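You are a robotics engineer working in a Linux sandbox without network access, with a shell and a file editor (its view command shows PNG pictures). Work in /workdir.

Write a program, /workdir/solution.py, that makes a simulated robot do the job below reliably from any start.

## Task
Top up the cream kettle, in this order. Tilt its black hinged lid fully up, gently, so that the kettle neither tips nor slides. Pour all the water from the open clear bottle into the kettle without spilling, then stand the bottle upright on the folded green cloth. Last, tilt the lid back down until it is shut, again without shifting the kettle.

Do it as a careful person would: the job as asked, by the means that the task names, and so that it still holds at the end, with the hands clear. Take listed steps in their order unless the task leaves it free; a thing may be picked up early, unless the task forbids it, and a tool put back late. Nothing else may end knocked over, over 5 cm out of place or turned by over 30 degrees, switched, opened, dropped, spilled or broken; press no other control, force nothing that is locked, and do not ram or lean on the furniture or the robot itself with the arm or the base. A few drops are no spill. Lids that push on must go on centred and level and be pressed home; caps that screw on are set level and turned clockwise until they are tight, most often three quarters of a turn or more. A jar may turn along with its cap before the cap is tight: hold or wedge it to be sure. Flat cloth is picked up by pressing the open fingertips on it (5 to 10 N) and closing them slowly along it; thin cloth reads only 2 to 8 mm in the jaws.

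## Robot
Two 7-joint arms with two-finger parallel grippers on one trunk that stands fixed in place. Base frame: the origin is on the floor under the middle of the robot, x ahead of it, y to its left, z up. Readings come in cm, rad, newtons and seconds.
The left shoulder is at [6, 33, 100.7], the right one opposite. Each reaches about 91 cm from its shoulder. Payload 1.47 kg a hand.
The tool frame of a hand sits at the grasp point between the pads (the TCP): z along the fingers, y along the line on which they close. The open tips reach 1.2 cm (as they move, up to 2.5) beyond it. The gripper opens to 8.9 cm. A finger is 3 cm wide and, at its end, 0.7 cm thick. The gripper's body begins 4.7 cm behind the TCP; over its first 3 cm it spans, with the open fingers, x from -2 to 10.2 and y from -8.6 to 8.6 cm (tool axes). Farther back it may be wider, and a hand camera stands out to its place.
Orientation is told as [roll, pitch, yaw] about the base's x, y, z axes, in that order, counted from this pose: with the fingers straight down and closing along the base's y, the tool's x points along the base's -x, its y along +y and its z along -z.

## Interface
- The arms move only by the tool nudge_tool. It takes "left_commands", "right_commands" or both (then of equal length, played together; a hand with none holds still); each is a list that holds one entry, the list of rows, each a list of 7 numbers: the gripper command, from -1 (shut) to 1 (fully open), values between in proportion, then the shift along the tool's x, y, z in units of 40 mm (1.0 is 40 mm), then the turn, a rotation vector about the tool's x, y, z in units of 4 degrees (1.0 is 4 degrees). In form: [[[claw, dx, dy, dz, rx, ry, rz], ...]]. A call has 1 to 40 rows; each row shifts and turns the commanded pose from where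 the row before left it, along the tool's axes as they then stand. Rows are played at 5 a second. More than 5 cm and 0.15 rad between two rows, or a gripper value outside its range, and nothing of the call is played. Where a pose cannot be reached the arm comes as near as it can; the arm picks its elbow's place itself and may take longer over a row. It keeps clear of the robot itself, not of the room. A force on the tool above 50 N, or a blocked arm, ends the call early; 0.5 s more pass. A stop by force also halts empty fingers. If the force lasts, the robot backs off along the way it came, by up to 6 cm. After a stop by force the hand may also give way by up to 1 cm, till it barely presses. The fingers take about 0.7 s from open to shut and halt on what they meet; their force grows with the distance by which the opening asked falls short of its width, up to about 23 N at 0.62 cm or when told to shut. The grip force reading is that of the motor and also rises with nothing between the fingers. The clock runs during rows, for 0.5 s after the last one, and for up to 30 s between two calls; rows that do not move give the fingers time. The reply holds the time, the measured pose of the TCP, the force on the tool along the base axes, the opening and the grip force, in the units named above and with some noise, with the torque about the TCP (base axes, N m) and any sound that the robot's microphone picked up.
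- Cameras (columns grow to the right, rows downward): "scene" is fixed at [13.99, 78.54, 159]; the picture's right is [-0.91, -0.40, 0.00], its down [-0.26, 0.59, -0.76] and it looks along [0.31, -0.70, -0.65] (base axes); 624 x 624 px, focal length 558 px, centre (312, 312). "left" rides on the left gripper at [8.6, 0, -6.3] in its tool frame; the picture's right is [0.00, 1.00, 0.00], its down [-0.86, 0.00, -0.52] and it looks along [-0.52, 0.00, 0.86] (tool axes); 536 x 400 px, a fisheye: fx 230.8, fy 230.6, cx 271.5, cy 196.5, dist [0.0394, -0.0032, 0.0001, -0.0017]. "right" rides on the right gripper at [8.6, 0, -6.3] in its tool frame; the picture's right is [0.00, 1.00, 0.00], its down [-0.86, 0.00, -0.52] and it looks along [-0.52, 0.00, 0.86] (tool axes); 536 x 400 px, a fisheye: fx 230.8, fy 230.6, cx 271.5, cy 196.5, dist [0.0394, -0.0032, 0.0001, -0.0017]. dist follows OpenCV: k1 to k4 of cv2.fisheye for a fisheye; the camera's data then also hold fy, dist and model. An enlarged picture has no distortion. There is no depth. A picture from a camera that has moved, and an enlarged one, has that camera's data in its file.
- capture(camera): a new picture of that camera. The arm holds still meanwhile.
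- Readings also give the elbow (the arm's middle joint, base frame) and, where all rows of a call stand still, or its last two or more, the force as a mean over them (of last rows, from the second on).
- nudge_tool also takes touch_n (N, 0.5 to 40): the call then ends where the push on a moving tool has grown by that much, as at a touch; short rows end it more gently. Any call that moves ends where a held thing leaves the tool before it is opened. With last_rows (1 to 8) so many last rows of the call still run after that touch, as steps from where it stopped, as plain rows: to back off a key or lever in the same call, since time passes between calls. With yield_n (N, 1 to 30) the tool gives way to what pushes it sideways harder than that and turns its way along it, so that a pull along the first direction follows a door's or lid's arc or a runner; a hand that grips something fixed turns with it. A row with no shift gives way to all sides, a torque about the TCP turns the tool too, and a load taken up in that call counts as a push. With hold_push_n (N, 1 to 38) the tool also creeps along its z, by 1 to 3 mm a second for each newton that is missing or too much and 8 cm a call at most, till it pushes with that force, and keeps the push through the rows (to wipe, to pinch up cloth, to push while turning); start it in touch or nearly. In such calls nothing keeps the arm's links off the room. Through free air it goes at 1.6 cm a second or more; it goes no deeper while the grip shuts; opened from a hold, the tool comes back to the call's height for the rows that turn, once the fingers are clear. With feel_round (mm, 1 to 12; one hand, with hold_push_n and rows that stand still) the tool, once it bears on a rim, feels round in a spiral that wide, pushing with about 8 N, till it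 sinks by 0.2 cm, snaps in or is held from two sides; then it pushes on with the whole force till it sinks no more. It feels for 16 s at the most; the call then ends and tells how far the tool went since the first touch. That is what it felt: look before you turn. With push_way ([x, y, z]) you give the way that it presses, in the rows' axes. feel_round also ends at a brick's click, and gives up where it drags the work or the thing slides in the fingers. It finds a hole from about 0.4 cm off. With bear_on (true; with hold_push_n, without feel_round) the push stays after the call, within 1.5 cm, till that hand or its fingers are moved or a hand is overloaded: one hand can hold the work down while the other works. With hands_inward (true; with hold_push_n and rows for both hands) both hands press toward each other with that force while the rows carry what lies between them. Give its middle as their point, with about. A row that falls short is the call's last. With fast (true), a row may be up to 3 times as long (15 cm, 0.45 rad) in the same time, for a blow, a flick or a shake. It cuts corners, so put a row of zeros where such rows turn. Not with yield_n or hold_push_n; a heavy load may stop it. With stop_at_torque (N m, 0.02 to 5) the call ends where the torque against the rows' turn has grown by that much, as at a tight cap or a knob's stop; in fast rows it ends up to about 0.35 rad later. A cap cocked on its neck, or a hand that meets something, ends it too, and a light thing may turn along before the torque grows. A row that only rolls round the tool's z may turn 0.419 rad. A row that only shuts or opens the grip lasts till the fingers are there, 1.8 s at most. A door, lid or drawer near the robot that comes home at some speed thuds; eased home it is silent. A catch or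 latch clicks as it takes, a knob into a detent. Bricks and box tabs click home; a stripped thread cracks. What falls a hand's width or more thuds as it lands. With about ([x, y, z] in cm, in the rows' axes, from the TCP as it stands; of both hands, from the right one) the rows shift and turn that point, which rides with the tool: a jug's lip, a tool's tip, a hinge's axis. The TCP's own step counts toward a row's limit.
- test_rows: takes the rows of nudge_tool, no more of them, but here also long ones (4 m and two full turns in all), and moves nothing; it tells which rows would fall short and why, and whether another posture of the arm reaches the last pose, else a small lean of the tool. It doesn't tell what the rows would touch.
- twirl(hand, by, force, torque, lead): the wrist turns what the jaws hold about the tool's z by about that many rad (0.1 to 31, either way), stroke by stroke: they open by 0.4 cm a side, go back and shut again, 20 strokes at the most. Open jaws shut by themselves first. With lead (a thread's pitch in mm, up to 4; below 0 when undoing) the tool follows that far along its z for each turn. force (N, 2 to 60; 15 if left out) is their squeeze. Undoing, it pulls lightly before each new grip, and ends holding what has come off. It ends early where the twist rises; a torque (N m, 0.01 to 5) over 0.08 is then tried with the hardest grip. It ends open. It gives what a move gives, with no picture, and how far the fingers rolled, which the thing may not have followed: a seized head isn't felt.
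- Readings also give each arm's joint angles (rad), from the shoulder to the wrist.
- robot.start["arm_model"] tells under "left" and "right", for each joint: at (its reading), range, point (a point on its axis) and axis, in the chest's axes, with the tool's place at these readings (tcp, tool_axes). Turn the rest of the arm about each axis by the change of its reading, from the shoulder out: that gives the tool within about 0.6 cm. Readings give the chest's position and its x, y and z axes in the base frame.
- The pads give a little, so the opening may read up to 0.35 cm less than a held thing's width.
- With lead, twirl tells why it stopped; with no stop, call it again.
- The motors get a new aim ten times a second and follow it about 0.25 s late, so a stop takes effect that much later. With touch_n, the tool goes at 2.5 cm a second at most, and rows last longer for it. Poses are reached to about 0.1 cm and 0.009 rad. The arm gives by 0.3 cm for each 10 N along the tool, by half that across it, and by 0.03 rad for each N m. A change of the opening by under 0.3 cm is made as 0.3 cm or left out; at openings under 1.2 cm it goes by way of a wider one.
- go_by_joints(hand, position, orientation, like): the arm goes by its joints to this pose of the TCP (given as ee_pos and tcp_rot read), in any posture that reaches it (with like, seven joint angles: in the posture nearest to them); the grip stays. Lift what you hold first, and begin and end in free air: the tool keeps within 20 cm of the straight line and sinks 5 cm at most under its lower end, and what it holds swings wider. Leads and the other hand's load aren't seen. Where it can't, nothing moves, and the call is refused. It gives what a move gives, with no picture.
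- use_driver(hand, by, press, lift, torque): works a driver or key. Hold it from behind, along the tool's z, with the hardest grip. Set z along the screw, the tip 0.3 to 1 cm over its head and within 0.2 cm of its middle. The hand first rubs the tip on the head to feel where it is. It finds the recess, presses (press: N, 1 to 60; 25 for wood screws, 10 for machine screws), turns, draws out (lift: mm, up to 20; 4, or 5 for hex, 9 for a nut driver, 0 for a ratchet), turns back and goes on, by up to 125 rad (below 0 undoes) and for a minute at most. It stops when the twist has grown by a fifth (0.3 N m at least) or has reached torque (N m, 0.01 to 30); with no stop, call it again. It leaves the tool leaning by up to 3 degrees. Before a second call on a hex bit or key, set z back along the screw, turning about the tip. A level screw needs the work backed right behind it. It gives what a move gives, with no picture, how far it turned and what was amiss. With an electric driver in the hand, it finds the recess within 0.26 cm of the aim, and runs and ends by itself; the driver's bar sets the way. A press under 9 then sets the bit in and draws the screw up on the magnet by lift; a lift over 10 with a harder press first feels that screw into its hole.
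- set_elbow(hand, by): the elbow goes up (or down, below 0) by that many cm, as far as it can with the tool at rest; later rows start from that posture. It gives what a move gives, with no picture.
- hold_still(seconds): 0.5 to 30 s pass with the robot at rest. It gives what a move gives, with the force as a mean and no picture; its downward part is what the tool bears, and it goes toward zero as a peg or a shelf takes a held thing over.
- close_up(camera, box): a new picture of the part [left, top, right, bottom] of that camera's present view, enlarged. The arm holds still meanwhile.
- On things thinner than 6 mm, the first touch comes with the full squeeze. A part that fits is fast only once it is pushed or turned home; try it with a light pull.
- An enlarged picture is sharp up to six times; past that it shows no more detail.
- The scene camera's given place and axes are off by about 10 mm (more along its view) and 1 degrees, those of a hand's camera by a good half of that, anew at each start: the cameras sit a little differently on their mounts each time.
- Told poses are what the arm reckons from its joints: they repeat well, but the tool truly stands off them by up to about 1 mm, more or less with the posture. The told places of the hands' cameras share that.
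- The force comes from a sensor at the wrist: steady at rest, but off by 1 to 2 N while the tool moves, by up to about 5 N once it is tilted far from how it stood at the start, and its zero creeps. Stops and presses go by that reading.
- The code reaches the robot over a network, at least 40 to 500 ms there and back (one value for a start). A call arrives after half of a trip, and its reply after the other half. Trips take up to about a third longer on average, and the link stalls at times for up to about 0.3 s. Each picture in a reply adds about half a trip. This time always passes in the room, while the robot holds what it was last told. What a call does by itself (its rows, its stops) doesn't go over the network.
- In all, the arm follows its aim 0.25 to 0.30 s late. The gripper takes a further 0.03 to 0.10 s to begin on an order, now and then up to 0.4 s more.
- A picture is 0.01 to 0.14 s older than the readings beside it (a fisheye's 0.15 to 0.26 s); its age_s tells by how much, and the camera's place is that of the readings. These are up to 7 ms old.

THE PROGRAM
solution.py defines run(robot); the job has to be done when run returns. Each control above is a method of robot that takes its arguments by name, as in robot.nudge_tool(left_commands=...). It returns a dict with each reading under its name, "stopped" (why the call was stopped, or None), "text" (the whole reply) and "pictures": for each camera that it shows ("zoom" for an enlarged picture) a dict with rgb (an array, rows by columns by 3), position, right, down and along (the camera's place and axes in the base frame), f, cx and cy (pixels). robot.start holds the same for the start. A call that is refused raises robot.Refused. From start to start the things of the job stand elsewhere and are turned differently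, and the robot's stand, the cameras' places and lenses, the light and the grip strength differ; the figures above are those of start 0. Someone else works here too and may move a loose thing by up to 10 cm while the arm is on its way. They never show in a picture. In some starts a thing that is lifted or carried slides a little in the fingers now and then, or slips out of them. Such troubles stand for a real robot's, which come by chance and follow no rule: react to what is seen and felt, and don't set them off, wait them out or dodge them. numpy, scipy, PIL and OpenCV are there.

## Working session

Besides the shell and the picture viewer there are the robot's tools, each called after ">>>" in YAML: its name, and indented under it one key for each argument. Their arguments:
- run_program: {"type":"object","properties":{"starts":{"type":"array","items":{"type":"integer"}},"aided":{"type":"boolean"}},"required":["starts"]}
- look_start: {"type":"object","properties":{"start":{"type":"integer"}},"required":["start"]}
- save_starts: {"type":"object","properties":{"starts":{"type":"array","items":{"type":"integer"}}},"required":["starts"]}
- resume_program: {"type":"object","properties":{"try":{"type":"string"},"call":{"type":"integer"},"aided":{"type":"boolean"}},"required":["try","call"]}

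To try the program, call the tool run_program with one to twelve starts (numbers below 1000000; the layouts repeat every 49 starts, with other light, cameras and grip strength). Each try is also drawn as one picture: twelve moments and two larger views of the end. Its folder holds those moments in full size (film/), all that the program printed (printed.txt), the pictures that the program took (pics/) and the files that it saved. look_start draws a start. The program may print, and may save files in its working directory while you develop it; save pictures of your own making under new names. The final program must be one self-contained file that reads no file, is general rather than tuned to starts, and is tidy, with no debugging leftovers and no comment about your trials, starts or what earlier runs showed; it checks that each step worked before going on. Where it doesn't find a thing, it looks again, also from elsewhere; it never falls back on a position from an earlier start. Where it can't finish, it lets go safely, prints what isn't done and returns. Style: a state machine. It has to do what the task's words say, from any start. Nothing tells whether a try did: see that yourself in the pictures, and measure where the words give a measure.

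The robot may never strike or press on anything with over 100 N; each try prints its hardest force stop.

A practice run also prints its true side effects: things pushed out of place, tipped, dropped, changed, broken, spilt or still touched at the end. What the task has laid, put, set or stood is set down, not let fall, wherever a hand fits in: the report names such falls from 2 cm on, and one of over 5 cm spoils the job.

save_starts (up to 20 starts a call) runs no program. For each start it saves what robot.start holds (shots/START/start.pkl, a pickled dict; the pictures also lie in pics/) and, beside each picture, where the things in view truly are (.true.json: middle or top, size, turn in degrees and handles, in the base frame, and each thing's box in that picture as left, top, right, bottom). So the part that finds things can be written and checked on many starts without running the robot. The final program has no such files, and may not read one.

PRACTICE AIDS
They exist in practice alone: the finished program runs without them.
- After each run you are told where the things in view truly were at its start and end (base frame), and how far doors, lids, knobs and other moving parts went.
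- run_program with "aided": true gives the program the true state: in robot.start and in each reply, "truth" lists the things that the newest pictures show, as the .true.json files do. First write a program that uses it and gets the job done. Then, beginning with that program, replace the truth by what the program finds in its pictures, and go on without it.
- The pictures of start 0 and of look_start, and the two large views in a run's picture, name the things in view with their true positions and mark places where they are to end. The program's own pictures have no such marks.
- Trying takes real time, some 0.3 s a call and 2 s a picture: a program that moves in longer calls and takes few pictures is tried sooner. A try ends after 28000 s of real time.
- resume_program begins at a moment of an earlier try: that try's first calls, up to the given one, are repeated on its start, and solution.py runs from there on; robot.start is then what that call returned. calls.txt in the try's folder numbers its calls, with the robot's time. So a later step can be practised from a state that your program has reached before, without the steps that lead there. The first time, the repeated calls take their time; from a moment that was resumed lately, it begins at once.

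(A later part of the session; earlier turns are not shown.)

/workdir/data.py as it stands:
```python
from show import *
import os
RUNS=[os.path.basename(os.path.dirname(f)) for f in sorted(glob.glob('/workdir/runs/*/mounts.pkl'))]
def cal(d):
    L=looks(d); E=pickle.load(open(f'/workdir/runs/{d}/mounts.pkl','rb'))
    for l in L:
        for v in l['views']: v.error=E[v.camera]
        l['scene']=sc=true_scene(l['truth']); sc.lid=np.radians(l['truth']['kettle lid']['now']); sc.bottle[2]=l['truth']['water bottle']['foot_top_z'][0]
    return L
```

View /workdir/end_055.png

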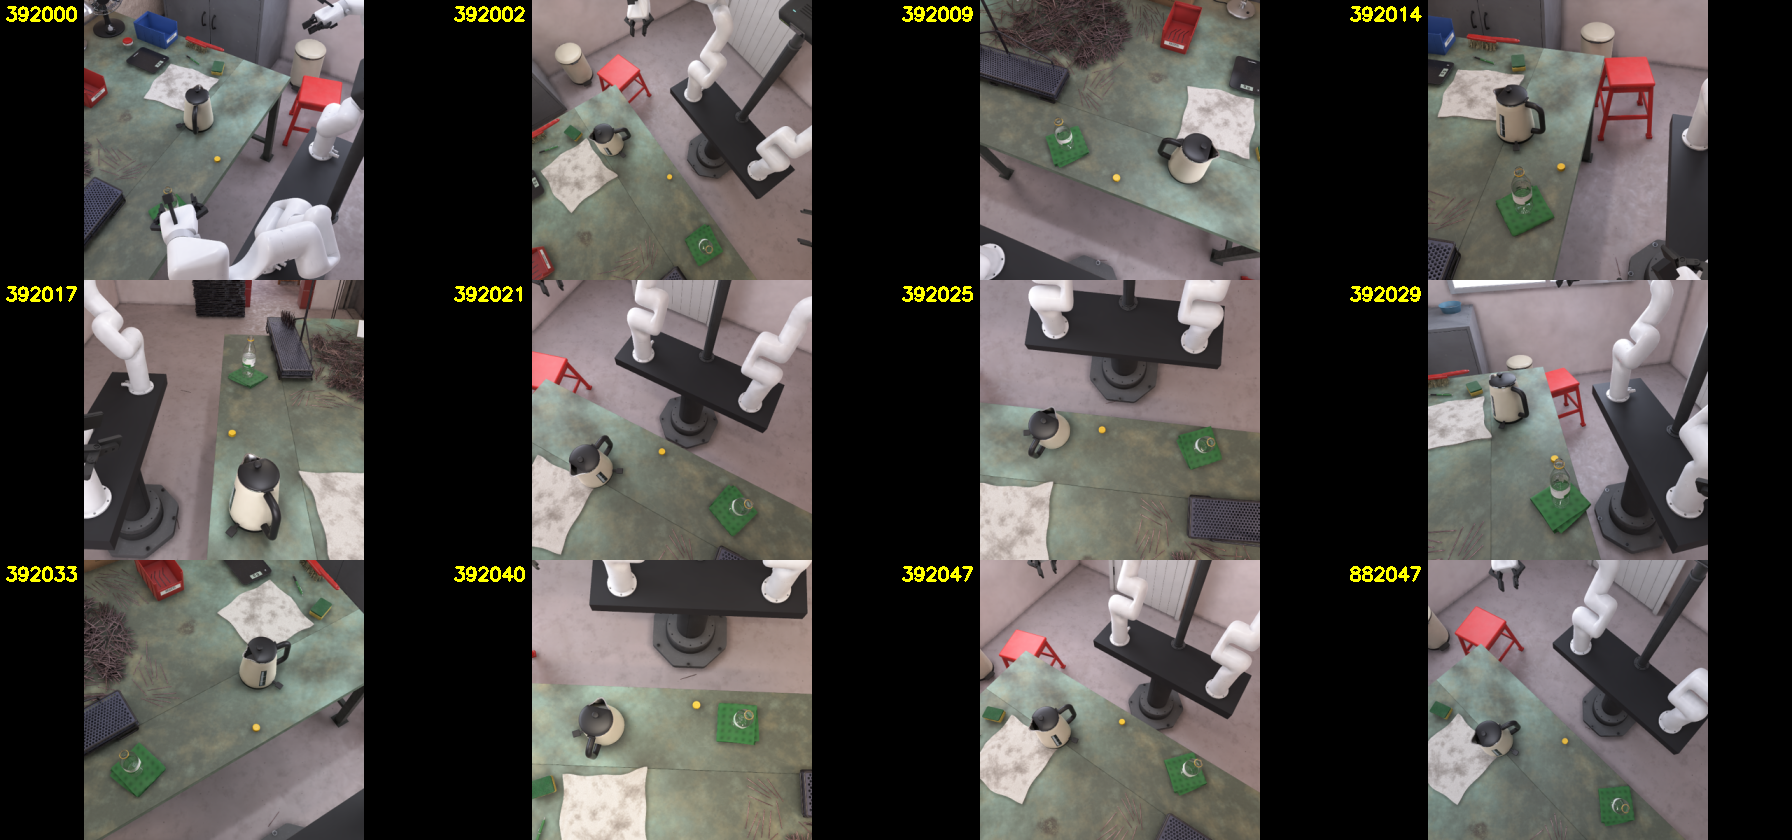

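View /workdir/drain_055.png

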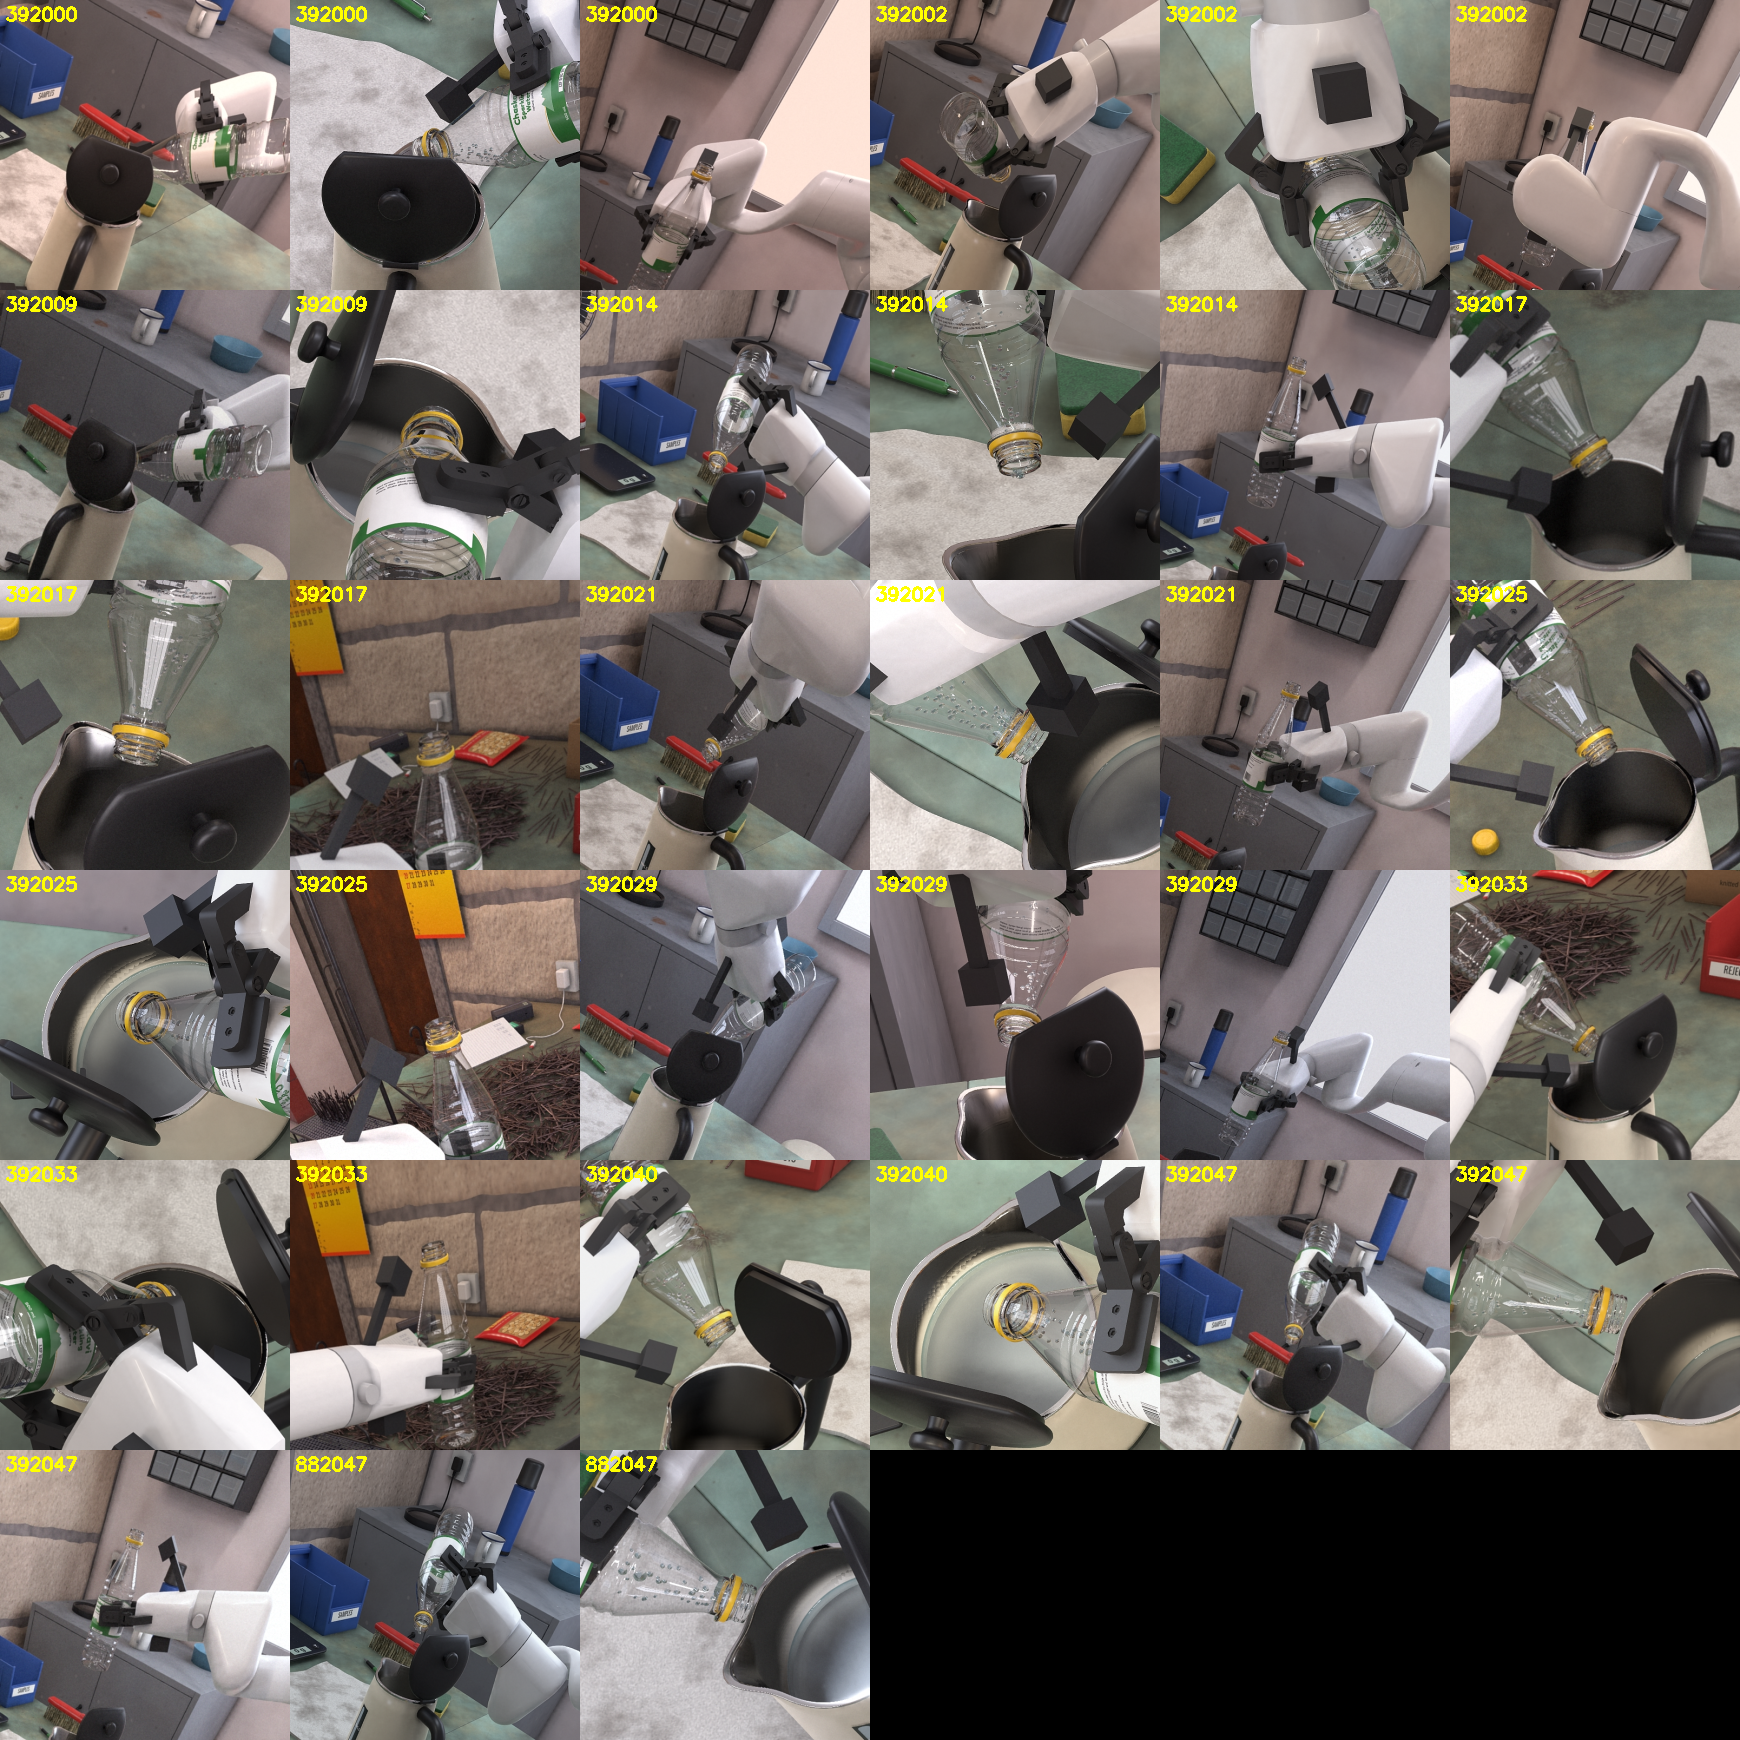

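```bash
cd /workdir; sed -n 1440,1923p solution.py
```

```text
        if norm(slide) < (0.5 if count > 1 else 1.0):
            return grip
        lean = pose(turn([0.0, 1.0, 0.0], 0.35 * slide[0] / max(RING_HEIGHT - grip[2, 3], 8.0)), slide)
        return pose(place=RING_HEIGHT * UP) @ inverse(lean) @ pose(place=-RING_HEIGHT * UP) @ grip


# ------------------------------------------------------------------------------------------------
# The job
# ------------------------------------------------------------------------------------------------

# Where the right camera stands, what it looks at and how it is rolled; the left one mirrors this.
PARKED = ((30.0, -56.0, 138.0), (54.0, -12.0, BENCH), 0.0)
LOOKOUTS = (((46.0, -30.0, 126.0), (56.0, -18.0, BENCH), -1.0), ((54.0, -14.0, 130.0), (58.0, -8.0, BENCH), 0.7))
# How far off a thing may turn out to be without a new plan.
LEEWAY_OF_THINGS = {"kettle": 1.5, "bottle": 1.5, "cloth": 2.5, "fallen": 4.0}
# How far the hand gives way to a newton on the knob, and the most that the freely swinging lid resists with.
GIVE = 0.014
HINGE_DRAG = 1.6


class State(Enum):
    SURVEY = "survey the bench"
    LOOK = "see what is left to do"
    RAISE_LID = "tilt the lid up"
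    TAKE = "take the bottle"
    PICK_UP = "pick the fallen bottle up"
    LAY = "lay the bottle down nearer"
    POUR = "pour the water into the kettle"
    STAND = "stand the bottle down"
    LOWER_LID = "tilt the lid shut"
    RECOVER = "get clear"
    DONE = "done"


# How many setbacks and how many visits a state may have, where that is not as usual.
PATIENCE = {State.LOOK: (3, 40), State.RECOVER: (5, 40), State.RAISE_LID: (8, 12), State.LOWER_LID: (8, 12)}


class Job:
    """The state machine: each step does its part, checks it and names the next state."""

    def __init__(self, robot):
        self.body = Body(robot)
        self.cameras = Cameras(self.body)
        self.eyes = Eyes(self.cameras)
        self.rng = np.random.default_rng(0)
        self.scene = Scene()
        self.surveyed = self.poured = False
        self.stood_at = self.way_out = None
        self.leeway = 0.0

    def run(self):
        steps = {State.SURVEY: self.survey, State.LOOK: self.look, State.RAISE_LID: self.raise_lid,
                 State.TAKE: self.take, State.PICK_UP: self.pick_up, State.LAY: self.lay, State.POUR: self.pour,
                 State.STAND: self.stand, State.LOWER_LID: self.lower_lid, State.RECOVER: self.recover}
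        state, setbacks, visits = State.SURVEY, Counter(), Counter()
        while state is not State.DONE:
            visits[state] += 1
            most_setbacks, most_visits = PATIENCE.get(state, (5, 9))
            if setbacks[state] >= most_setbacks or visits[state] > most_visits:
                return self.give_up(state)
            print(f"{self.body.readings['time_s']:.0f} s: {state.value}")
            self.leeway = 0.08 * min(setbacks[state], 4)
            try:
                state = steps[state]()
            except Trouble as trouble:
                print(f"  {trouble}")
                setbacks[state] += 1
                state = State.RECOVER
        print("The kettle is topped up and shut, and the bottle stands on the cloth.")

    def give_up(self, state):
        """Lets go of everything as safely as it can and tells what is left undone."""
        self.leeway = 0.3
        for step in (self.get_clear, self.put_down) * 2 + (self.get_clear, self.park):
            try:
                step()
            except Trouble as trouble:
                print(f"  {trouble}")
        done = {"tilting the lid up": self.poured or self.scene.lid > LID_IS_UP, "pouring the water": self.poured,
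                "standing the empty bottle on the cloth": self.poured and self.bottle_on_cloth(),
                "shutting the lid": False}
        print(f"Could not {state.value}. Not done: {', '.join(step for step in done if not done[step])}.")

    def put_down(self):
        if self.body.hold and self.stand() is State.LAY:
            self.lay()

    # Getting about

    def surroundings(self, hand):
        return replace(self.scene, idle_arm=self.body.balls(other(hand)), leeway=self.leeway)

    def route(self, hand, goal):
        held = None if hand in self.body.free_hands() else inverse(self.body.hold.grip)
        return plan_route(self.body.arms[hand], self.body.joints(hand), goal, self.surroundings(hand), self.rng, held)

    def travel(self, hand, goal):
        """Brings the arm to a posture by way of the airway."""
        route = self.route(hand, goal)
        if route is None:
            raise Trouble(f"no clear route for the {hand} arm")
        self.body.follow_route(hand, route)

    def point_camera(self, hand, eye, target, roll):
        mirror = np.array([1.0, -self.body.arms[hand].side, 1.0])
        goal = self.cameras.aimed(hand, eye * mirror, target * mirror, roll * mirror[1])
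        if distance(self.body.tool(hand), goal) > 1.5:
            way = plan_posture(self.body.arms[hand], goal, self.surroundings(hand), self.rng)
            if way is None:
                raise Trouble(f"the {hand} camera can't get to its place")
            self.travel(hand, way["first"])

    def park(self):
        """Parks the free hands, the one that is farther out first."""
        for hand in sorted(self.body.free_hands(), key=lambda hand: -place_of(self.body.tool(hand))[0]):
            self.point_camera(hand, *PARKED)

    def look_round(self):
        """Finds the things anew, from where the hands park or else from the lookouts; tells whether it has."""
        for hand, lookout in [(None, None), *product(self.body.free_hands(), LOOKOUTS)]:
            self.park()
            try:
                if hand:
                    self.point_camera(hand, *lookout)
                self.scene = self.eyes.everything(self.scene)
            except Trouble as trouble:
                print(f"  {trouble}")
                continue
            self.park()
            return True
        return False

    def look_again(self, thing):
        """Takes a close look at a thing, which has to be about where it was."""
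        before, self.scene = self.scene, getattr(self.eyes, thing)(self.scene)
        was, now = getattr(before, thing), getattr(self.scene, thing)
        if (distance(was, now) if now.ndim == 2 else norm(now - was)) > LEEWAY_OF_THINGS[thing]:
            raise Trouble("a thing is no longer where it was")

    def get_clear(self):
        """Lets go of a thing that stands by itself and rises into the airway; a held bottle is righted and raised."""
        body, hold = self.body, self.body.hold
        if hold and body.has_lost_bottle():
            self.way_out, body.hold = (hold.hand, JAW_SPAN, body.tool(hold.hand)), None
        elif hold and hold.tipped:
            self.tilt_bottle(0.0, 0.25)
        elif hold:
            rise = max(0.1, CARRYING_HEIGHT - body.held_bottle()[2, 3])
            body.glide(hold.hand, [shifted(body.tool(hold.hand), rise * UP)], stride=1.5, within=np.inf)
        if self.way_out:
            hand, opening, off = self.way_out
            body.jaws(hand, opening, rows=8)
            body.glide(hand, [off], stride=0.7, within=np.inf)
            self.way_out = hand, opening, hovering(body.arms[hand], body.tool(hand))
            body.glide(hand, [self.way_out[2]], stride=1.5, within=np.inf)
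            self.way_out = None

    def recover(self):
        body = self.body
        body.rest(0.7)
        if body.hold and not body.has_lost_bottle():
            self.check_hold()
        if not (self.is_losing_bottle() and self.is_over_its_place()):
            self.get_clear()
        if body.hold:
            body.hold.pour = None
        if self.is_losing_bottle():
            return State.STAND
        return State.LOOK if self.surveyed else State.SURVEY

    # Looking

    def survey(self):
        views = [self.cameras.view(hand, self.cameras.lenses[hand]) for hand in HANDS]
        self.park()
        for hand in HANDS:
            for viewpoint in (*LOOKOUTS, PARKED):
                self.point_camera(hand, *viewpoint)
                views.append(self.cameras.wide(hand))
        self.eyes.calibrate(views + [self.cameras.wide("scene")])
        self.surveyed = True
        return State.LOOK

    def bottle_on_cloth(self):
        bottle, cloth = self.scene.bottle, self.scene.cloth
        return bottle is not None and cloth is not None and norm(bottle[:2] - cloth[:2]) < 4.5

    def look(self):
        """Decides by what it sees; a held bottle that is in the way of the view is stood down first."""
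        found = self.look_round()
        if self.body.hold:
            return State.POUR if found and not self.poured and self.scene.lid > LID_FALLS else State.STAND
        if not found:
            raise Trouble("not everything was found")
        if self.scene.fallen is not None:
            if not self.poured:
                raise Trouble("the bottle has fallen over with its water")
            return State.PICK_UP
        if not self.poured:
            return State.TAKE if self.scene.lid > LID_IS_UP else State.RAISE_LID
        if not self.bottle_on_cloth():
            return State.TAKE
        return State.LOWER_LID if self.scene.lid > LID_IS_SHUT else State.DONE

    # The lid

    def raise_lid(self):
        return self.tilt_lid(LID_OPEN)

    def lower_lid(self):
        return self.tilt_lid(0.0)

    def tilt_lid(self, goal):
        body = self.body
        way = best_of(plan_lid(body.arms[hand], self.surroundings(hand), self.rng, slip)
                      for slip in (0.0, 0.6, 1.2, 1.2) for hand in HANDS[::-1])
        if way is None:
            raise Trouble("the lid's knob is out of reach")
        hand = way["hand"]
        body.jaws(hand, KNOB_JAWS)
        # Passing over both ends of the swing teaches the force sensor's zero for all of it.
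        for end in ("open", "shut") if self.scene.lid < LID_OPEN / 2 else ("shut", "open"):
            self.travel(hand, way[end])
            body.rest(0.5)
            body.tare(hand)
        swing = [(angle, 0.0) for angle in np.linspace(self.scene.lid, goal, 10)]
        stages = [(self.scene.lid, KNOB_APPROACH), *swing, (goal, KNOB_APPROACH)]
        body.confirm(way, [knob_pose(self.scene.kettle, angle, way, back) for angle, back in stages])
        for back in (KNOB_APPROACH, 2.5, 0.0):
            self.look_again("kettle")
            self.way_out = hand, KNOB_JAWS, knob_pose(self.scene.kettle, self.scene.lid, way, KNOB_APPROACH)
            body.glide(hand, [knob_pose(self.scene.kettle, self.scene.lid, way, back)], stride=0.5, touch_n=6.0)
        body.rest(0.5)
        body.tare(hand)
        self.centre_on_knob(hand)
        if abs(body.jaws(hand, 0.0, rows=10) - 2 * KNOB_RADIUS + 0.15) > 0.4:
            raise Trouble("the fingers have not found the knob")
        self.swing_lid(way, goal)
        self.get_clear()
        return State.LOOK

    def centre_on_knob(self, hand):
        """Feels for the knob with each finger and goes to the middle, so that the grip won't drag the kettle."""
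        body, touches = self.body, []
        room = body.jaws(hand, 2 * KNOB_RADIUS + 0.8, rows=4) - 2 * KNOB_RADIUS
        middle = body.tool(hand)
        for side in (1.0, -1.0):
            start = body.tool(hand)
            if not body.play(hand, start, between(start, shifted(middle, side * middle[:3, 1]), 25), touch_n=1.0):
                touches.append(place_of(body.tool(hand)))
            if len(touches) == 2 and abs(norm(touches[0] - touches[1]) - room - 0.15) < 0.3:
                middle = pose(rot_of(middle), np.mean(touches, 0))
            body.glide(hand, [middle])

    def swing_lid(self, way, goal):
        """Carries the knob round the hinge in short steps, giving way to what it feels, until the lid stops."""
        body, hand, kettle, start = self.body, way["hand"], self.scene.kettle, self.scene.lid
        sense = 1.0 if goal else -1.0
        angles = [*np.linspace(start, goal - sense * 0.045, int(abs(goal - start) / 0.085) + 1),
                  *(goal + sense * np.radians([-1.2, -0.3, 0.4, 1.1, 1.8, 2.5]))]
        aim = body.tool(hand)
        given = place_of(aim) - place_of(knob_pose(kettle, start, way))
        for angle in angles:
            self.way_out = hand, KNOB_JAWS, shifted(knob_pose(kettle, angle, way, KNOB_APPROACH), given)
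            spoke = carried(kettle @ lid_swing(angle), KNOB) - carried(kettle, HINGE)
            forward = sense * unit(np.cross(kettle[:3, 1], spoke))
            for _ in range(4):
                last, aim = aim, shifted(knob_pose(kettle, angle, way), given)
                if not body.play(hand, last, between(last, aim, 3) + [aim]):
                    raise Trouble("the lid's swing was stopped")
                push = body.push(hand)
                strain = push - forward * np.clip(push @ forward, -HINGE_DRAG, HINGE_DRAG)
                given = given + GIVE * strain
                if body.opening(hand) < 1.8:
                    raise Trouble("the knob has slipped from the fingers")
                if norm(given) > 1.2:
                    raise Trouble("the lid does not go the way it should")
                if sense * (angle - goal) > -0.01 and push @ forward < -HINGE_DRAG:
                    body.play(hand, aim, [shifted(aim, GIVE * push)])
                    return
                if norm(strain) < 2.0:
                    break

    # The bottle

    def check_hold(self):
        """Makes sure that the bottle is still in the fingers and notes how it has slid in them."""
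        hold = self.body.hold
        if self.body.has_lost_bottle():
            raise Trouble("the bottle has slipped from the fingers")
        hold.grip = self.eyes.grip(self.body.tool(hold.hand), self.body.felt_grip())

    def is_losing_bottle(self):
        """Whether the full bottle, though still held, has slid too far down in the fingers to go on with it."""
        hold = self.body.hold
        return bool(hold) and not self.poured and not self.body.has_lost_bottle() and hold.grip[2, 3] > HIGHEST_GRIP

    def is_over_its_place(self):
        return norm(self.body.held_bottle()[:2, 3] - self.stood_at[:2]) < 3.0 and self.body.bottle_tilt() < 0.2

    def take(self):
        body, scenes = self.body, {hand: self.surroundings(hand) for hand in HANDS}
        if self.poured:
            ways = (plan_shift(body.arms[hand], bottle_grip(*grip), scenes[hand], self.rng)
                    for grip in GRIPS for hand in HANDS)
        else:
            ways = (plan_take_and_pour(body.arms[hand], bottle_grip(*grip), veers, scenes[hand], self.rng)
                    for grip in GRIPS for hand in HANDS for veers in VEERS)
        way = best_of(ways)
        if way is None:
            raise Trouble("no way to take the bottle")
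        hand, grip = way["hand"], way["grip"]
        body.jaws(hand, JAW_SPAN)
        self.travel(hand, way["hover"])
        stages = ((BOTTLE_APPROACH, 12.0), (BOTTLE_APPROACH, 0.0), (4.5, 0.0), (0.0, 0.0))
        frames = [upright(self.scene.bottle + rise * UP, way, back) for back, rise in stages]
        body.confirm(way, [frame @ grip for frame in frames + [aloft(self.scene.bottle, way)]])
        for back, rise in stages:
            self.look_again("bottle")
            self.way_out = hand, JAW_SPAN, upright(self.scene.bottle + rise * UP, way, BOTTLE_APPROACH) @ grip
            body.glide(hand, [upright(self.scene.bottle + rise * UP, way, back) @ grip], stride=0.5, touch_n=5.0)
        self.stood_at = self.scene.bottle
        self.look_again("bottle")
        self.grasp(way)
        if not self.is_losing_bottle():
            body.glide(hand, [aloft(self.stood_at, way) @ grip], stride=1.5)
        return State.STAND if self.poured else State.POUR

    def pick_up(self):
        """Takes the empty bottle from above after it has slipped out of the fingers."""
        body, scenes = self.body, {hand: self.surroundings(hand) for hand in HANDS}
        way = best_of(plan_pick(body.arms[hand], bottle_grip(*grip), foot, scenes[hand], self.rng)
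                      for foot in (self.scene.cloth, self.stood_at) for grip in PICKING_GRIPS for hand in HANDS)
        way = way or best_of(plan_lay(body.arms[hand], self.scene.fallen, bottle_grip(*grip), scenes[hand], self.rng)
                             for grip in FETCHING_GRIPS for hand in HANDS)
        if way is None:
            raise Trouble("no way to pick the bottle up")
        hand, grip = way["hand"], way["grip"]
        body.jaws(hand, JAW_SPAN)
        self.travel(hand, way["hover"])
        body.confirm(way, [leaning(self.scene.fallen, way, back) @ grip for back in (BOTTLE_APPROACH, 0.0)])
        for back in (BOTTLE_APPROACH, 0.0):
            self.look_again("fallen")
            off = leaning(self.scene.fallen, way, BOTTLE_APPROACH) @ grip
            self.way_out = hand, JAW_SPAN, off
            body.glide(hand, [leaning(self.scene.fallen, way, back) @ grip], stride=0.5, touch_n=5.0)
        self.grasp(way)
        body.glide(hand, [off, hovering(body.arms[hand], off, way["draw"])], stride=1.5)
        return State.STAND

    def grasp(self, way):
        """Shuts the fingers on the bottle, lifts it a little and makes sure that it has come along."""
        body, hand = self.body, way["hand"]
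        if abs(body.jaws(hand, 0.0, rows=12) - GRIP_JAWS + 0.1) > 0.35:
            raise Trouble("the fingers have not found the bottle")
        body.hold, self.way_out = Hold(hand, way["grip"], way.get("pour")), None
        self.scene = replace(self.scene, bottle=None, fallen=None)
        body.glide(hand, [shifted(body.tool(hand), 2.0 * UP)], stride=0.4)
        self.check_hold()

    def pouring_poses(self, tilts):
        way, grip = self.body.hold.pour, self.body.hold.grip
        return [pouring(way["kettle"], way, tilt) @ grip for tilt in tilts]

    def tilt_bottle(self, end, rate):
        """Follows the pouring curve to this tilt, at so many rad a second."""
        hold, start = self.body.hold, self.body.bottle_tilt()
        tilts = np.linspace(start, end, int(abs(end - start) / 0.08) + 2)[1:]
        hold.tipped = True
        self.body.glide(hold.hand, self.pouring_poses(tilts), stride=1.2, swing=rate / 5)
        hold.tipped = end > 0

    def pour_is_outdated(self):
        """Whether the kettle, or the bottle in the fingers, has moved since the pouring was planned."""
        way, grip = self.body.hold.pour, self.body.hold.grip
        return not way or max(distance(way["kettle"], self.scene.kettle), distance(way["grip"], grip)) > 1.5

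    def pour(self):
        body, hold = self.body, self.body.hold
        self.check_hold()
        if self.is_losing_bottle():
            print("  the bottle has slid down in the fingers and is taken anew")
            return State.STAND
        route = None if self.pour_is_outdated() else self.route(hold.hand, hold.pour["ready"])
        if route is None:
            arm, scene, near = body.arms[hold.hand], self.surroundings(hold.hand), body.joints(hold.hand)
            hold.pour = best_of(plan_pour(arm, hold.grip, scene, self.rng, veers, near) for veers in VEERS)
            route = hold.pour and self.route(hold.hand, hold.pour["ready"])
        if route is None:
            print("  no way to pour from this hold, so the bottle is taken anew")
            return State.STAND
        body.follow_route(hold.hand, route)
        body.confirm(hold.pour, self.pouring_poses(np.linspace(0, FULL_TILT, 25)))
        for tilt, rate in ((0.55, 0.2), (1.0, 0.2), (FULL_TILT, 0.07)):
            self.check_hold()
            if self.is_losing_bottle():
                raise Trouble("the bottle has slid down in the fingers")
            self.look_again("kettle")
            if self.scene.lid < LID_FALLS:
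                raise Trouble("the lid is no longer up")
            if self.pour_is_outdated():
                raise Trouble("the bottle or the kettle has shifted too far for this way of pouring")
            hold.pour["kettle"] = self.scene.kettle
            self.tilt_bottle(tilt, rate)
        self.drain()
        self.poured = True
        self.tilt_bottle(0.0, 0.25)
        return State.STAND

    def drain(self):
        """Holds the bottle mouth down until it gets no lighter."""
        body, hand = self.body, self.body.hold.hand
        load = body.force(hand, 2.0)[2]
        for _ in range(6):
            before, load = load, body.force(hand, 2.0)[2]
            if load - before < 0.06:
                self.check_hold()
                if body.bottle_tilt() > FULL_TILT - 0.15:
                    return
                self.tilt_bottle(FULL_TILT, 0.07)
        raise Trouble("the bottle has not run empty")

    def bring_over_place(self):
        """Carries the bottle to where it can be stood down; gives its frame there, or None."""
        body, hand = self.body, self.body.hold.hand
        if not self.poured and self.is_over_its_place():
            return upright(self.stood_at, {"facing": bearing(body.held_bottle()[:3, 0])})
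        places = (self.scene.cloth, self.stood_at) if self.poured else (self.stood_at, self.scene.cloth)
        for foot, near in product(places, (body.joints(hand), None)):
            way = plan_stand(body.arms[hand], foot, body.hold.grip, self.surroundings(hand), self.rng, near)
            route = way and self.route(hand, way["first"])
            if route is not None:
                body.follow_route(hand, route)
                body.confirm(way, [upright(foot, way, back) @ body.hold.grip for back in (0.0, BOTTLE_APPROACH)])
                return upright(foot, way)
        return None

    def stand(self):
        body, hand = self.body, self.body.hold.hand
        self.check_hold()
        frame = self.bring_over_place()
        if frame is None:
            if self.poured and body.bottle_tilt() > 1.0:
                return State.LAY
            raise Trouble("no way to stand the bottle down")
        for rise in (14.0, 4.0):
            if body.held_bottle()[2, 3] > frame[2, 3] + rise:
                body.glide(hand, [shifted(frame, rise * UP) @ body.hold.grip], stride=1.5)
                self.check_hold()
                self.look_again("cloth")
        self.set_down(frame)
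        self.scene = replace(self.scene, bottle=place_of(frame))
        self.get_clear()
        return State.LOOK

    def lay(self):
        """Lays the fetched bottle down within easy reach, where it can be taken by a better grip."""
        body, hand, grip = self.body, self.body.hold.hand, self.body.hold.grip
        middle = np.array([min(self.stood_at[0], 58.0), self.stood_at[1], BENCH + BOTTLE_RADIUS])
        berths = [lying(middle + 9.0 * heading(yaw), yaw) for yaw in (0.0, -0.8, 0.8, -1.6, 1.6)]
        way = best_of(plan_lay(body.arms[hand], berth, grip, self.surroundings(hand), self.rng) for berth in berths)
        if way is None:
            raise Trouble("no way to lay the bottle down")
        self.travel(hand, way["hover"])
        body.glide(hand, [leaning(way["berth"], way, back) @ grip for back in (BOTTLE_APPROACH, 4.0)], stride=1.5)
        self.set_down(leaning(way["berth"], way))
        self.get_clear()
        return State.LOOK

    def set_down(self, frame):
        """Lowers the held bottle toward this frame until it is felt to touch, and opens the fingers."""
        body, hand = self.body, self.body.hold.hand
        start = body.tool(hand)
        if body.play(hand, start, between(start, shifted(frame, -2.0 * UP) @ body.hold.grip, 60), touch_n=2.5):
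            raise Trouble("the bottle has not touched down")
        if body.has_lost_bottle():
            raise Trouble("the bottle has slipped from the fingers")
        body.hold, self.way_out = None, (hand, JAW_SPAN, shifted(body.tool(hand), -BOTTLE_APPROACH * frame[:3, 0]))
        body.jaws(hand, JAW_SPAN, rows=10)


def run(robot):
    Job(robot).run()
```

```bash
cd /workdir; awk '{print}' runs/055_start392021/calls.txt | cut -c1-150 | sed -n 195,300p; ls runs/055_start392021/film
```

```text
195 305.6 s nudge_tool
196 311.4 s nudge_tool
197 317.4 s nudge_tool
198 319.7 s nudge_tool
199 322.5 s hold_still
200 325.3 s hold_still
201 325.7 s close_up
202 326.1 s close_up
203 332.3 s nudge_tool
204 337.4 s nudge_tool
205 337.7 s close_up
206 338.2 s close_up
207 338.6 s capture
208 341.4 s go_by_joints
209 343.0 s go_by_joints
210 344.5 s go_by_joints
211 345.7 s go_by_joints
212 346.0 s test_rows
213 349.4 s nudge_tool
214 349.8 s close_up
215 350.2 s close_up
216 350.7 s capture
217 351.2 s capture
218 351.6 s capture
219 354.9 s nudge_tool
220 355.2 s close_up
221 355.7 s close_up
222 356.2 s capture
223 356.7 s capture
224 357.2 s capture
225 363.4 s nudge_tool
226 367.4 s nudge_tool
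227 370.9 s nudge_tool
228 373.5 s nudge_tool
229 377.6 s nudge_tool
230 383.0 s nudge_tool
231 385.4 s go_by_joints
232 386.9 s go_by_joints
233 388.5 s go_by_joints
234 390.6 s go_by_joints
235 390.9 s capture
236 391.4 s capture
237 391.8 s capture
238 393.0 s close_up
239 393.5 s close_up
240 393.9 s close_up
241 397.7 s close_up
242 398.1 s close_up
243 398.6 s close_up
244 402.5 s nudge_tool
245 404.0 s go_by_joints
246 405.5 s go_by_joints
247 407.0 s go_by_joints
248 408.5 s go_by_joints
249 410.0 s go_by_joints
250 411.5 s go_by_joints
251 413.0 s go_by_joints
252 415.3 s go_by_joints
253 415.6 s test_rows
254 415.9 s close_up
255 416.4 s close_up
256 416.8 s close_up
257 422.9 s nudge_tool
258 426.7 s nudge_tool
259 427.0 s close_up
260 427.5 s close_up
261 427.9 s close_up
262 434.0 s nudge_tool
263 435.4 s nudge_tool
264 435.7 s close_up
265 436.2 s close_up
266 436.7 s close_up
267 440.2 s nudge_tool
268 440.5 s close_up
269 441.0 s close_up
270 445.4 s nudge_tool
271 445.6 s close_up
272 446.1 s close_up
273 450.6 s nudge_tool
274 453.0 s nudge_tool
275 453.3 s close_up
276 453.8 s close_up
277 459.0 s nudge_tool
278 459.3 s close_up
279 459.8 s close_up
280 462.2 s go_by_joints
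281 462.6 s test_rows
282 465.8 s nudge_tool
283 466.1 s close_up
284 466.5 s close_up
285 467.0 s capture
286 467.5 s capture
287 467.9 s capture
288 471.2 s nudge_tool
289 471.5 s close_up
290 472.0 s close_up
291 472.5 s capture
292 473.0 s capture
293 473.4 s capture
294 479.6 s nudge_tool
295 483.4 s nudge_tool
296 486.9 s nudge_tool
297 489.5 s nudge_tool
298 493.5 s nudge_tool
299 498.8 s nudge_tool
300 500.3 s go_by_joints
00_0s.png
01_35s.png
02_67s.png
03_103s.png
04_147s.png
05_209s.png
06_253s.png
07_352s.png
08_459s.png
09_512s.png
10_600s.png
11_641s.png
```

```bash
cd /workdir; ls runs/055_start392021/pics | grep png | awk -F_ '$1>=213 && $1<=310' | tr '\n' ' '; echo; sed -n 1290,1440p solution.py; cat rp.py | head -60
```

```text
213_zoom.png 214_zoom.png 215_zoom.png 217_zoom.png 218_zoom.png 219_zoom.png 220_zoom.png 221_zoom.png 223_zoom.png 224_zoom.png 225_zoom.png 226_right.png 228_zoom.png 236_zoom.png 237_zoom.png 241_zoom.png 242_zoom.png 243_right.png 250_zoom.png 251_zoom.png 252_left.png 253_right.png 254_scene.png 256_zoom.png 257_zoom.png 258_left.png 259_right.png 260_scene.png 272_left.png 273_right.png 274_scene.png 275_zoom.png 276_zoom.png 277_zoom.png 278_zoom.png 279_zoom.png 280_zoom.png 292_zoom.png 293_zoom.png 294_zoom.png 297_zoom.png 298_zoom.png 299_zoom.png 303_zoom.png 304_zoom.png 305_zoom.png 307_zoom.png 308_zoom.png 310_zoom.png 
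        fits = []
        for group in combinations(sightings, count):
            middle = np.linalg.solve(belief + sum(aside / 0.15 ** 2 for _, aside in group),
                                     belief @ place_of(neck) + sum(aside @ eye / 0.15 ** 2 for eye, aside in group))
            if max(norm(aside @ (middle - eye)) for eye, aside in group) < 0.55:
                fits.append(middle)
        if fits:
            return min(fits, key=lambda middle: norm(middle - place_of(neck))), count
    return place_of(neck), 0


def label_likeness(view, bottles):
    """How well the view shows the white label with its green lower edge for each pose of the bottle, from 0 to 1."""
    toward, front = bearing(carried(inverse(bottles), view.eye)), np.linspace(-1.1, 1.1, 9)

    def shades(image, angles, radius, heights):
        around = heading(toward[:, None] + angles)[:, :, None] * radius + np.outer(heights, UP)
        values, covered = view.sample(image, carried(bottles[:, None], around.reshape(len(bottles), -1, 3)))
        return values.reshape(around.shape[:3]), covered.all(1)

    whiteness = np.log(view.smooth.min(-1) + 10)
    white, covered = shades(whiteness, front, BOTTLE_RADIUS, LABEL_WHITE)
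    sides, beside = (shades(whiteness, [-np.pi / 2, np.pi / 2], BOTTLE_RADIUS + by, LABEL_WHITE)[0]
                     for by in (-0.6, 0.6))
    edge = shades(whiteness, front, BOTTLE_RADIUS, LABEL_GREEN)[0].min(-1, keepdims=True)
    green = shades(greenness(view), front, BOTTLE_RADIUS, LABEL_GREEN)[0].max(-1, keepdims=True)
    signs = [np.tanh((white - edge) / 0.5), np.tanh(green / 0.2), 0.6 + 0.4 * np.tanh((sides - beside) / 0.3)]
    return np.prod([np.maximum(sign.mean((1, 2)), 0) for sign in signs], 0) * covered


def fit_fallen(views, ring):
    """The pose of a lying bottle whose ring is about there; None if the views show none."""
    def likeliest():
        bottles = lying(ring, np.radians(np.arange(0, 360, 1.5)))
        likeness = np.array([label_likeness(view, bottles) for view in views])
        best = ndimage.gaussian_filter1d(likeness.sum(0), 1.5, mode="wrap").argmax()
        return bottles[best], likeness[:, best].max()

    for reach in (3.0, 1.5):
        ring, count = fit_ring(views, likeliest()[0] @ pose(place=RING_HEIGHT * UP), reach, (0.3, 3.0, 3.0))
    bottle, likeness = likeliest()
    lies_low = -0.7 < ring[2] - BOTTLE_RADIUS - BENCH < CLOTH_THICKNESS + 1.5
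    return bottle if count and likeness > 0.3 and lies_low else None


def find_cloth(views, expected=None):
    """The middle of the cloth's top and the share of it that was seen; in doubt, it lies where it is expected."""
    step = 0.5
    grid = level_grid(BENCH_FRONT - 10, 100.0, step, BENCH + CLOTH_THICKNESS / 2)
    votes = []
    for view in views:
        green, covered = view.sample(greenness(view), grid)
        votes.append(np.tanh((green - 0.22) / 0.06) * (covered & ~view.hidden(grid)))
    green = np.clip(2 * np.maximum(votes, 0).sum(0) + np.minimum(votes, 0).sum(0), -1, 1).astype(np.float32)
    around, scores = np.stack(np.meshgrid(*[np.arange(-30, 31) * step] * 2, [0.0]), -1)[:, :, 0], []
    for yaw in np.radians(np.arange(0, 90, 9)):
        beyond = np.abs(around @ turn(UP, yaw)).max(-1) - CLOTH_SIDE / 2
        square = (beyond < 0) - 0.6 * ((beyond > 0) & (beyond < 2.5))
        scores.append(cv2.filter2D(green, -1, square.astype(np.float32)))
    scores = np.max(scores, 0) - (0.0 if expected is None else 40.0 * np.minimum(norm(grid - expected), 6.0))
    middle = best_places(scores, grid, 1, 0.0)[0]
    return middle + CLOTH_THICKNESS / 2 * UP, np.mean(green[norm(grid - middle) < CLOTH_SIDE / 2] > 0.3)


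class Eyes:
    """Looks for the things of the job; raises Trouble where one is not to be seen."""

    def __init__(self, cameras):
        self.cameras = cameras

    def calibrate(self, views):
        """Works out the cameras' mounts; if the fixed camera does not agree with the others, it is done without."""
        errors, agreeing = mount_errors(views)
        if min(agreeing[hand] for hand in HANDS) < 60:
            raise Trouble("the cameras' pictures of the bench do not agree")
        self.cameras.errors, self.cameras.trusted = errors, CAMERAS if agreeing["scene"] >= 60 else HANDS

    def everything(self, before):
        views = self.cameras.all_wide()
        scene = Scene(*self.seek_kettle(views), cloth=self.seek_cloth(views, before.cloth))
        return scene if self.cameras.body.hold else self.seek_bottle(views, scene)

    def kettle_views(self, place):
        return self.cameras.all_close(place - 4.0 * UP, 18.0)

    def seek_kettle(self, views):
        for place in kettle_places(views):
            close = self.kettle_views(place)
            kettle, lid, agreement = search_kettle(close, place)
            if agreement.mean() > 0.6 and agreement[HANDLE] > 0.45 and agreement[LID] > 0.35:
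                return fit_kettle(close, kettle, 0.0, 0.6, shut=True)[:2] if lid < LID_IS_SHUT else (kettle, lid)
        raise Trouble("the kettle is not to be seen")

    def seek_bottle(self, views, scene):
        for place in ring_places(views, BENCH + RING_HEIGHT + np.array([0.0, CLOTH_THICKNESS]), 5):
            ring, count = fit_ring(self.cameras.all_close(place, 8.0), pose(place=place), 3.0, (5.0, 5.0, 5.0))
            if count >= 2 and -0.7 < ring[2] - RING_HEIGHT - BENCH < CLOTH_THICKNESS + 0.8:
                return replace(scene, bottle=ring - RING_HEIGHT * UP)
        for place in ring_places(views, [BENCH + BOTTLE_RADIUS], 8):
            fallen = fit_fallen(self.cameras.all_close(place, 17.0), place)
            if fallen is not None:
                return replace(scene, fallen=fallen)
        raise Trouble("the bottle is not to be seen")

    def seek_cloth(self, views, expected):
        middle, share = find_cloth(views, expected)
        if share < 0.5:
            raise Trouble("the cloth is not to be seen")
        return middle

    def kettle(self, scene):
        views = self.kettle_views(place_of(scene.kettle))
        shut = scene.lid < LID_IS_SHUT
        kettle, lid, agreement = fit_kettle(views, scene.kettle, scene.lid, 1.2, shut, unseen=0.7)
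        if agreement.mean() < 0.47 or agreement[LID] < 0.33 and not shut:
            raise Trouble("the kettle or its lid is no longer as it was")
        return replace(scene, kettle=kettle, lid=lid)

    def bottle(self, scene):
        neck = pose(place=scene.bottle + RING_HEIGHT * UP)
        views = self.cameras.all_close(place_of(neck), 8.0)
        ring, count = fit_ring(views, neck, 3.0, (1.0, 1.0, 0.2))
        if count == 0 and sum(not view.hidden(place_of(neck)) for view in views) > 0:
            raise Trouble("the bottle is no longer where it was")
        return replace(scene, bottle=ring - RING_HEIGHT * UP)

    def fallen(self, scene):
        """The hand may cover the lying bottle; then nothing new is learnt of it."""
        ring = carried(scene.fallen, RING_HEIGHT * UP)
        fallen = fit_fallen(self.cameras.all_close(ring, 17.0), ring)
        return scene if fallen is None else replace(scene, fallen=fallen)

    def cloth(self, scene):
        """Hand and bottle may cover most of the cloth; then nothing new is learnt of it."""
        middle, share = find_cloth(self.cameras.all_wide(), scene.cloth)
        return replace(scene, cloth=middle) if share > 0.5 else scene

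    def grip(self, tool, grip):
        """The tool's pose in the frame of the bottle that it holds, which may have slid and turned between the pads.

        A slide counts only if it is more than the cameras that show it can be wrong by."""
        def ring_near(expected):
            return fit_ring(self.cameras.all_close(place_of(expected), 8.0), expected, 3.5, (0.5, 0.5, 0.5))

        neck = tool @ inverse(grip) @ pose(place=RING_HEIGHT * UP)
        ring, count = ring_near(neck)
        if count < 2 and neck[2, 2] > 0.3 and grip[2, 3] < SHOULDER_GRIP:
            lower = ring_near(neck @ pose(place=-5.5 * UP))
            ring, count = lower if lower[1] > 1 else (ring, count)
        slide = carried(inverse(neck), ring) * [1.0, 0.0, 1.0]
        if norm(slide) < (0.5 if count > 1 else 1.0):
from data import *
import os
if not os.path.exists('ev.pkl'):
    S=[]
    for d in RUNS:
        for i,l in enumerate(cal(d)):
            if l['kind']=='everything' and len(l['views'])>=3 and l['truth']['water bottle']['tilt']<2 and l['scene'].bottle[2]<79:
                S.append((d,i,[pack(v) for v in l['views'][:3]],l['scene'].bottle))
    pickle.dump(S,open('ev.pkl','wb'))
S=pickle.load(open('ev.pkl','rb'))
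heights=BENCH+RING_HEIGHT+np.array([0.0,CLOTH_THICKNESS])
grid=np.concatenate([level_grid(BENCH_FRONT,96.0,0.5,h) for h in heights])
R={}
for d,i,V,b in S:
    V=[unpack(v) for v in V]; Y=[v.sample(yellowness(v),grid) for v in V]; ring=b+RING_HEIGHT*UP
    def rank(sc):
        P=best_places(sc,grid,12,3.0); k=[j for j,p in enumerate(P) if norm(p-ring)<2.6]; return k[0] if k else 12
    G=lambda y,s: cv2.GaussianBlur(y,(0,0),s)
    def spots(clip,s1,s2,k):
        out=[]
        for y,c in Y:
            if clip is not None: y=np.maximum(y,np.median(y)+clip)
            out.append(c*np.tanh((G(y,s1)-G(y,s2))/k))
        return np.sort(out,0)
    for name,a in dict(old=(None,2,6,.03),c0=(0,2,6,.03),c1=(0.02,2,6,.02),c2=(0,2,4,.015),c3=(0,1.5,4,.03)).items():
        s=spots(*a)
        for n2,sc in dict(sum=s.sum(0),second=s[1],mix=s[1]+0.3*s[0],pos=s[1]+0.5*np.maximum(s[0],0)).items(): R.setdefault(name+n2,[]).append(rank(sc))
for k,v in R.items(): print(k,np.bincount(v,minlength=13))
```

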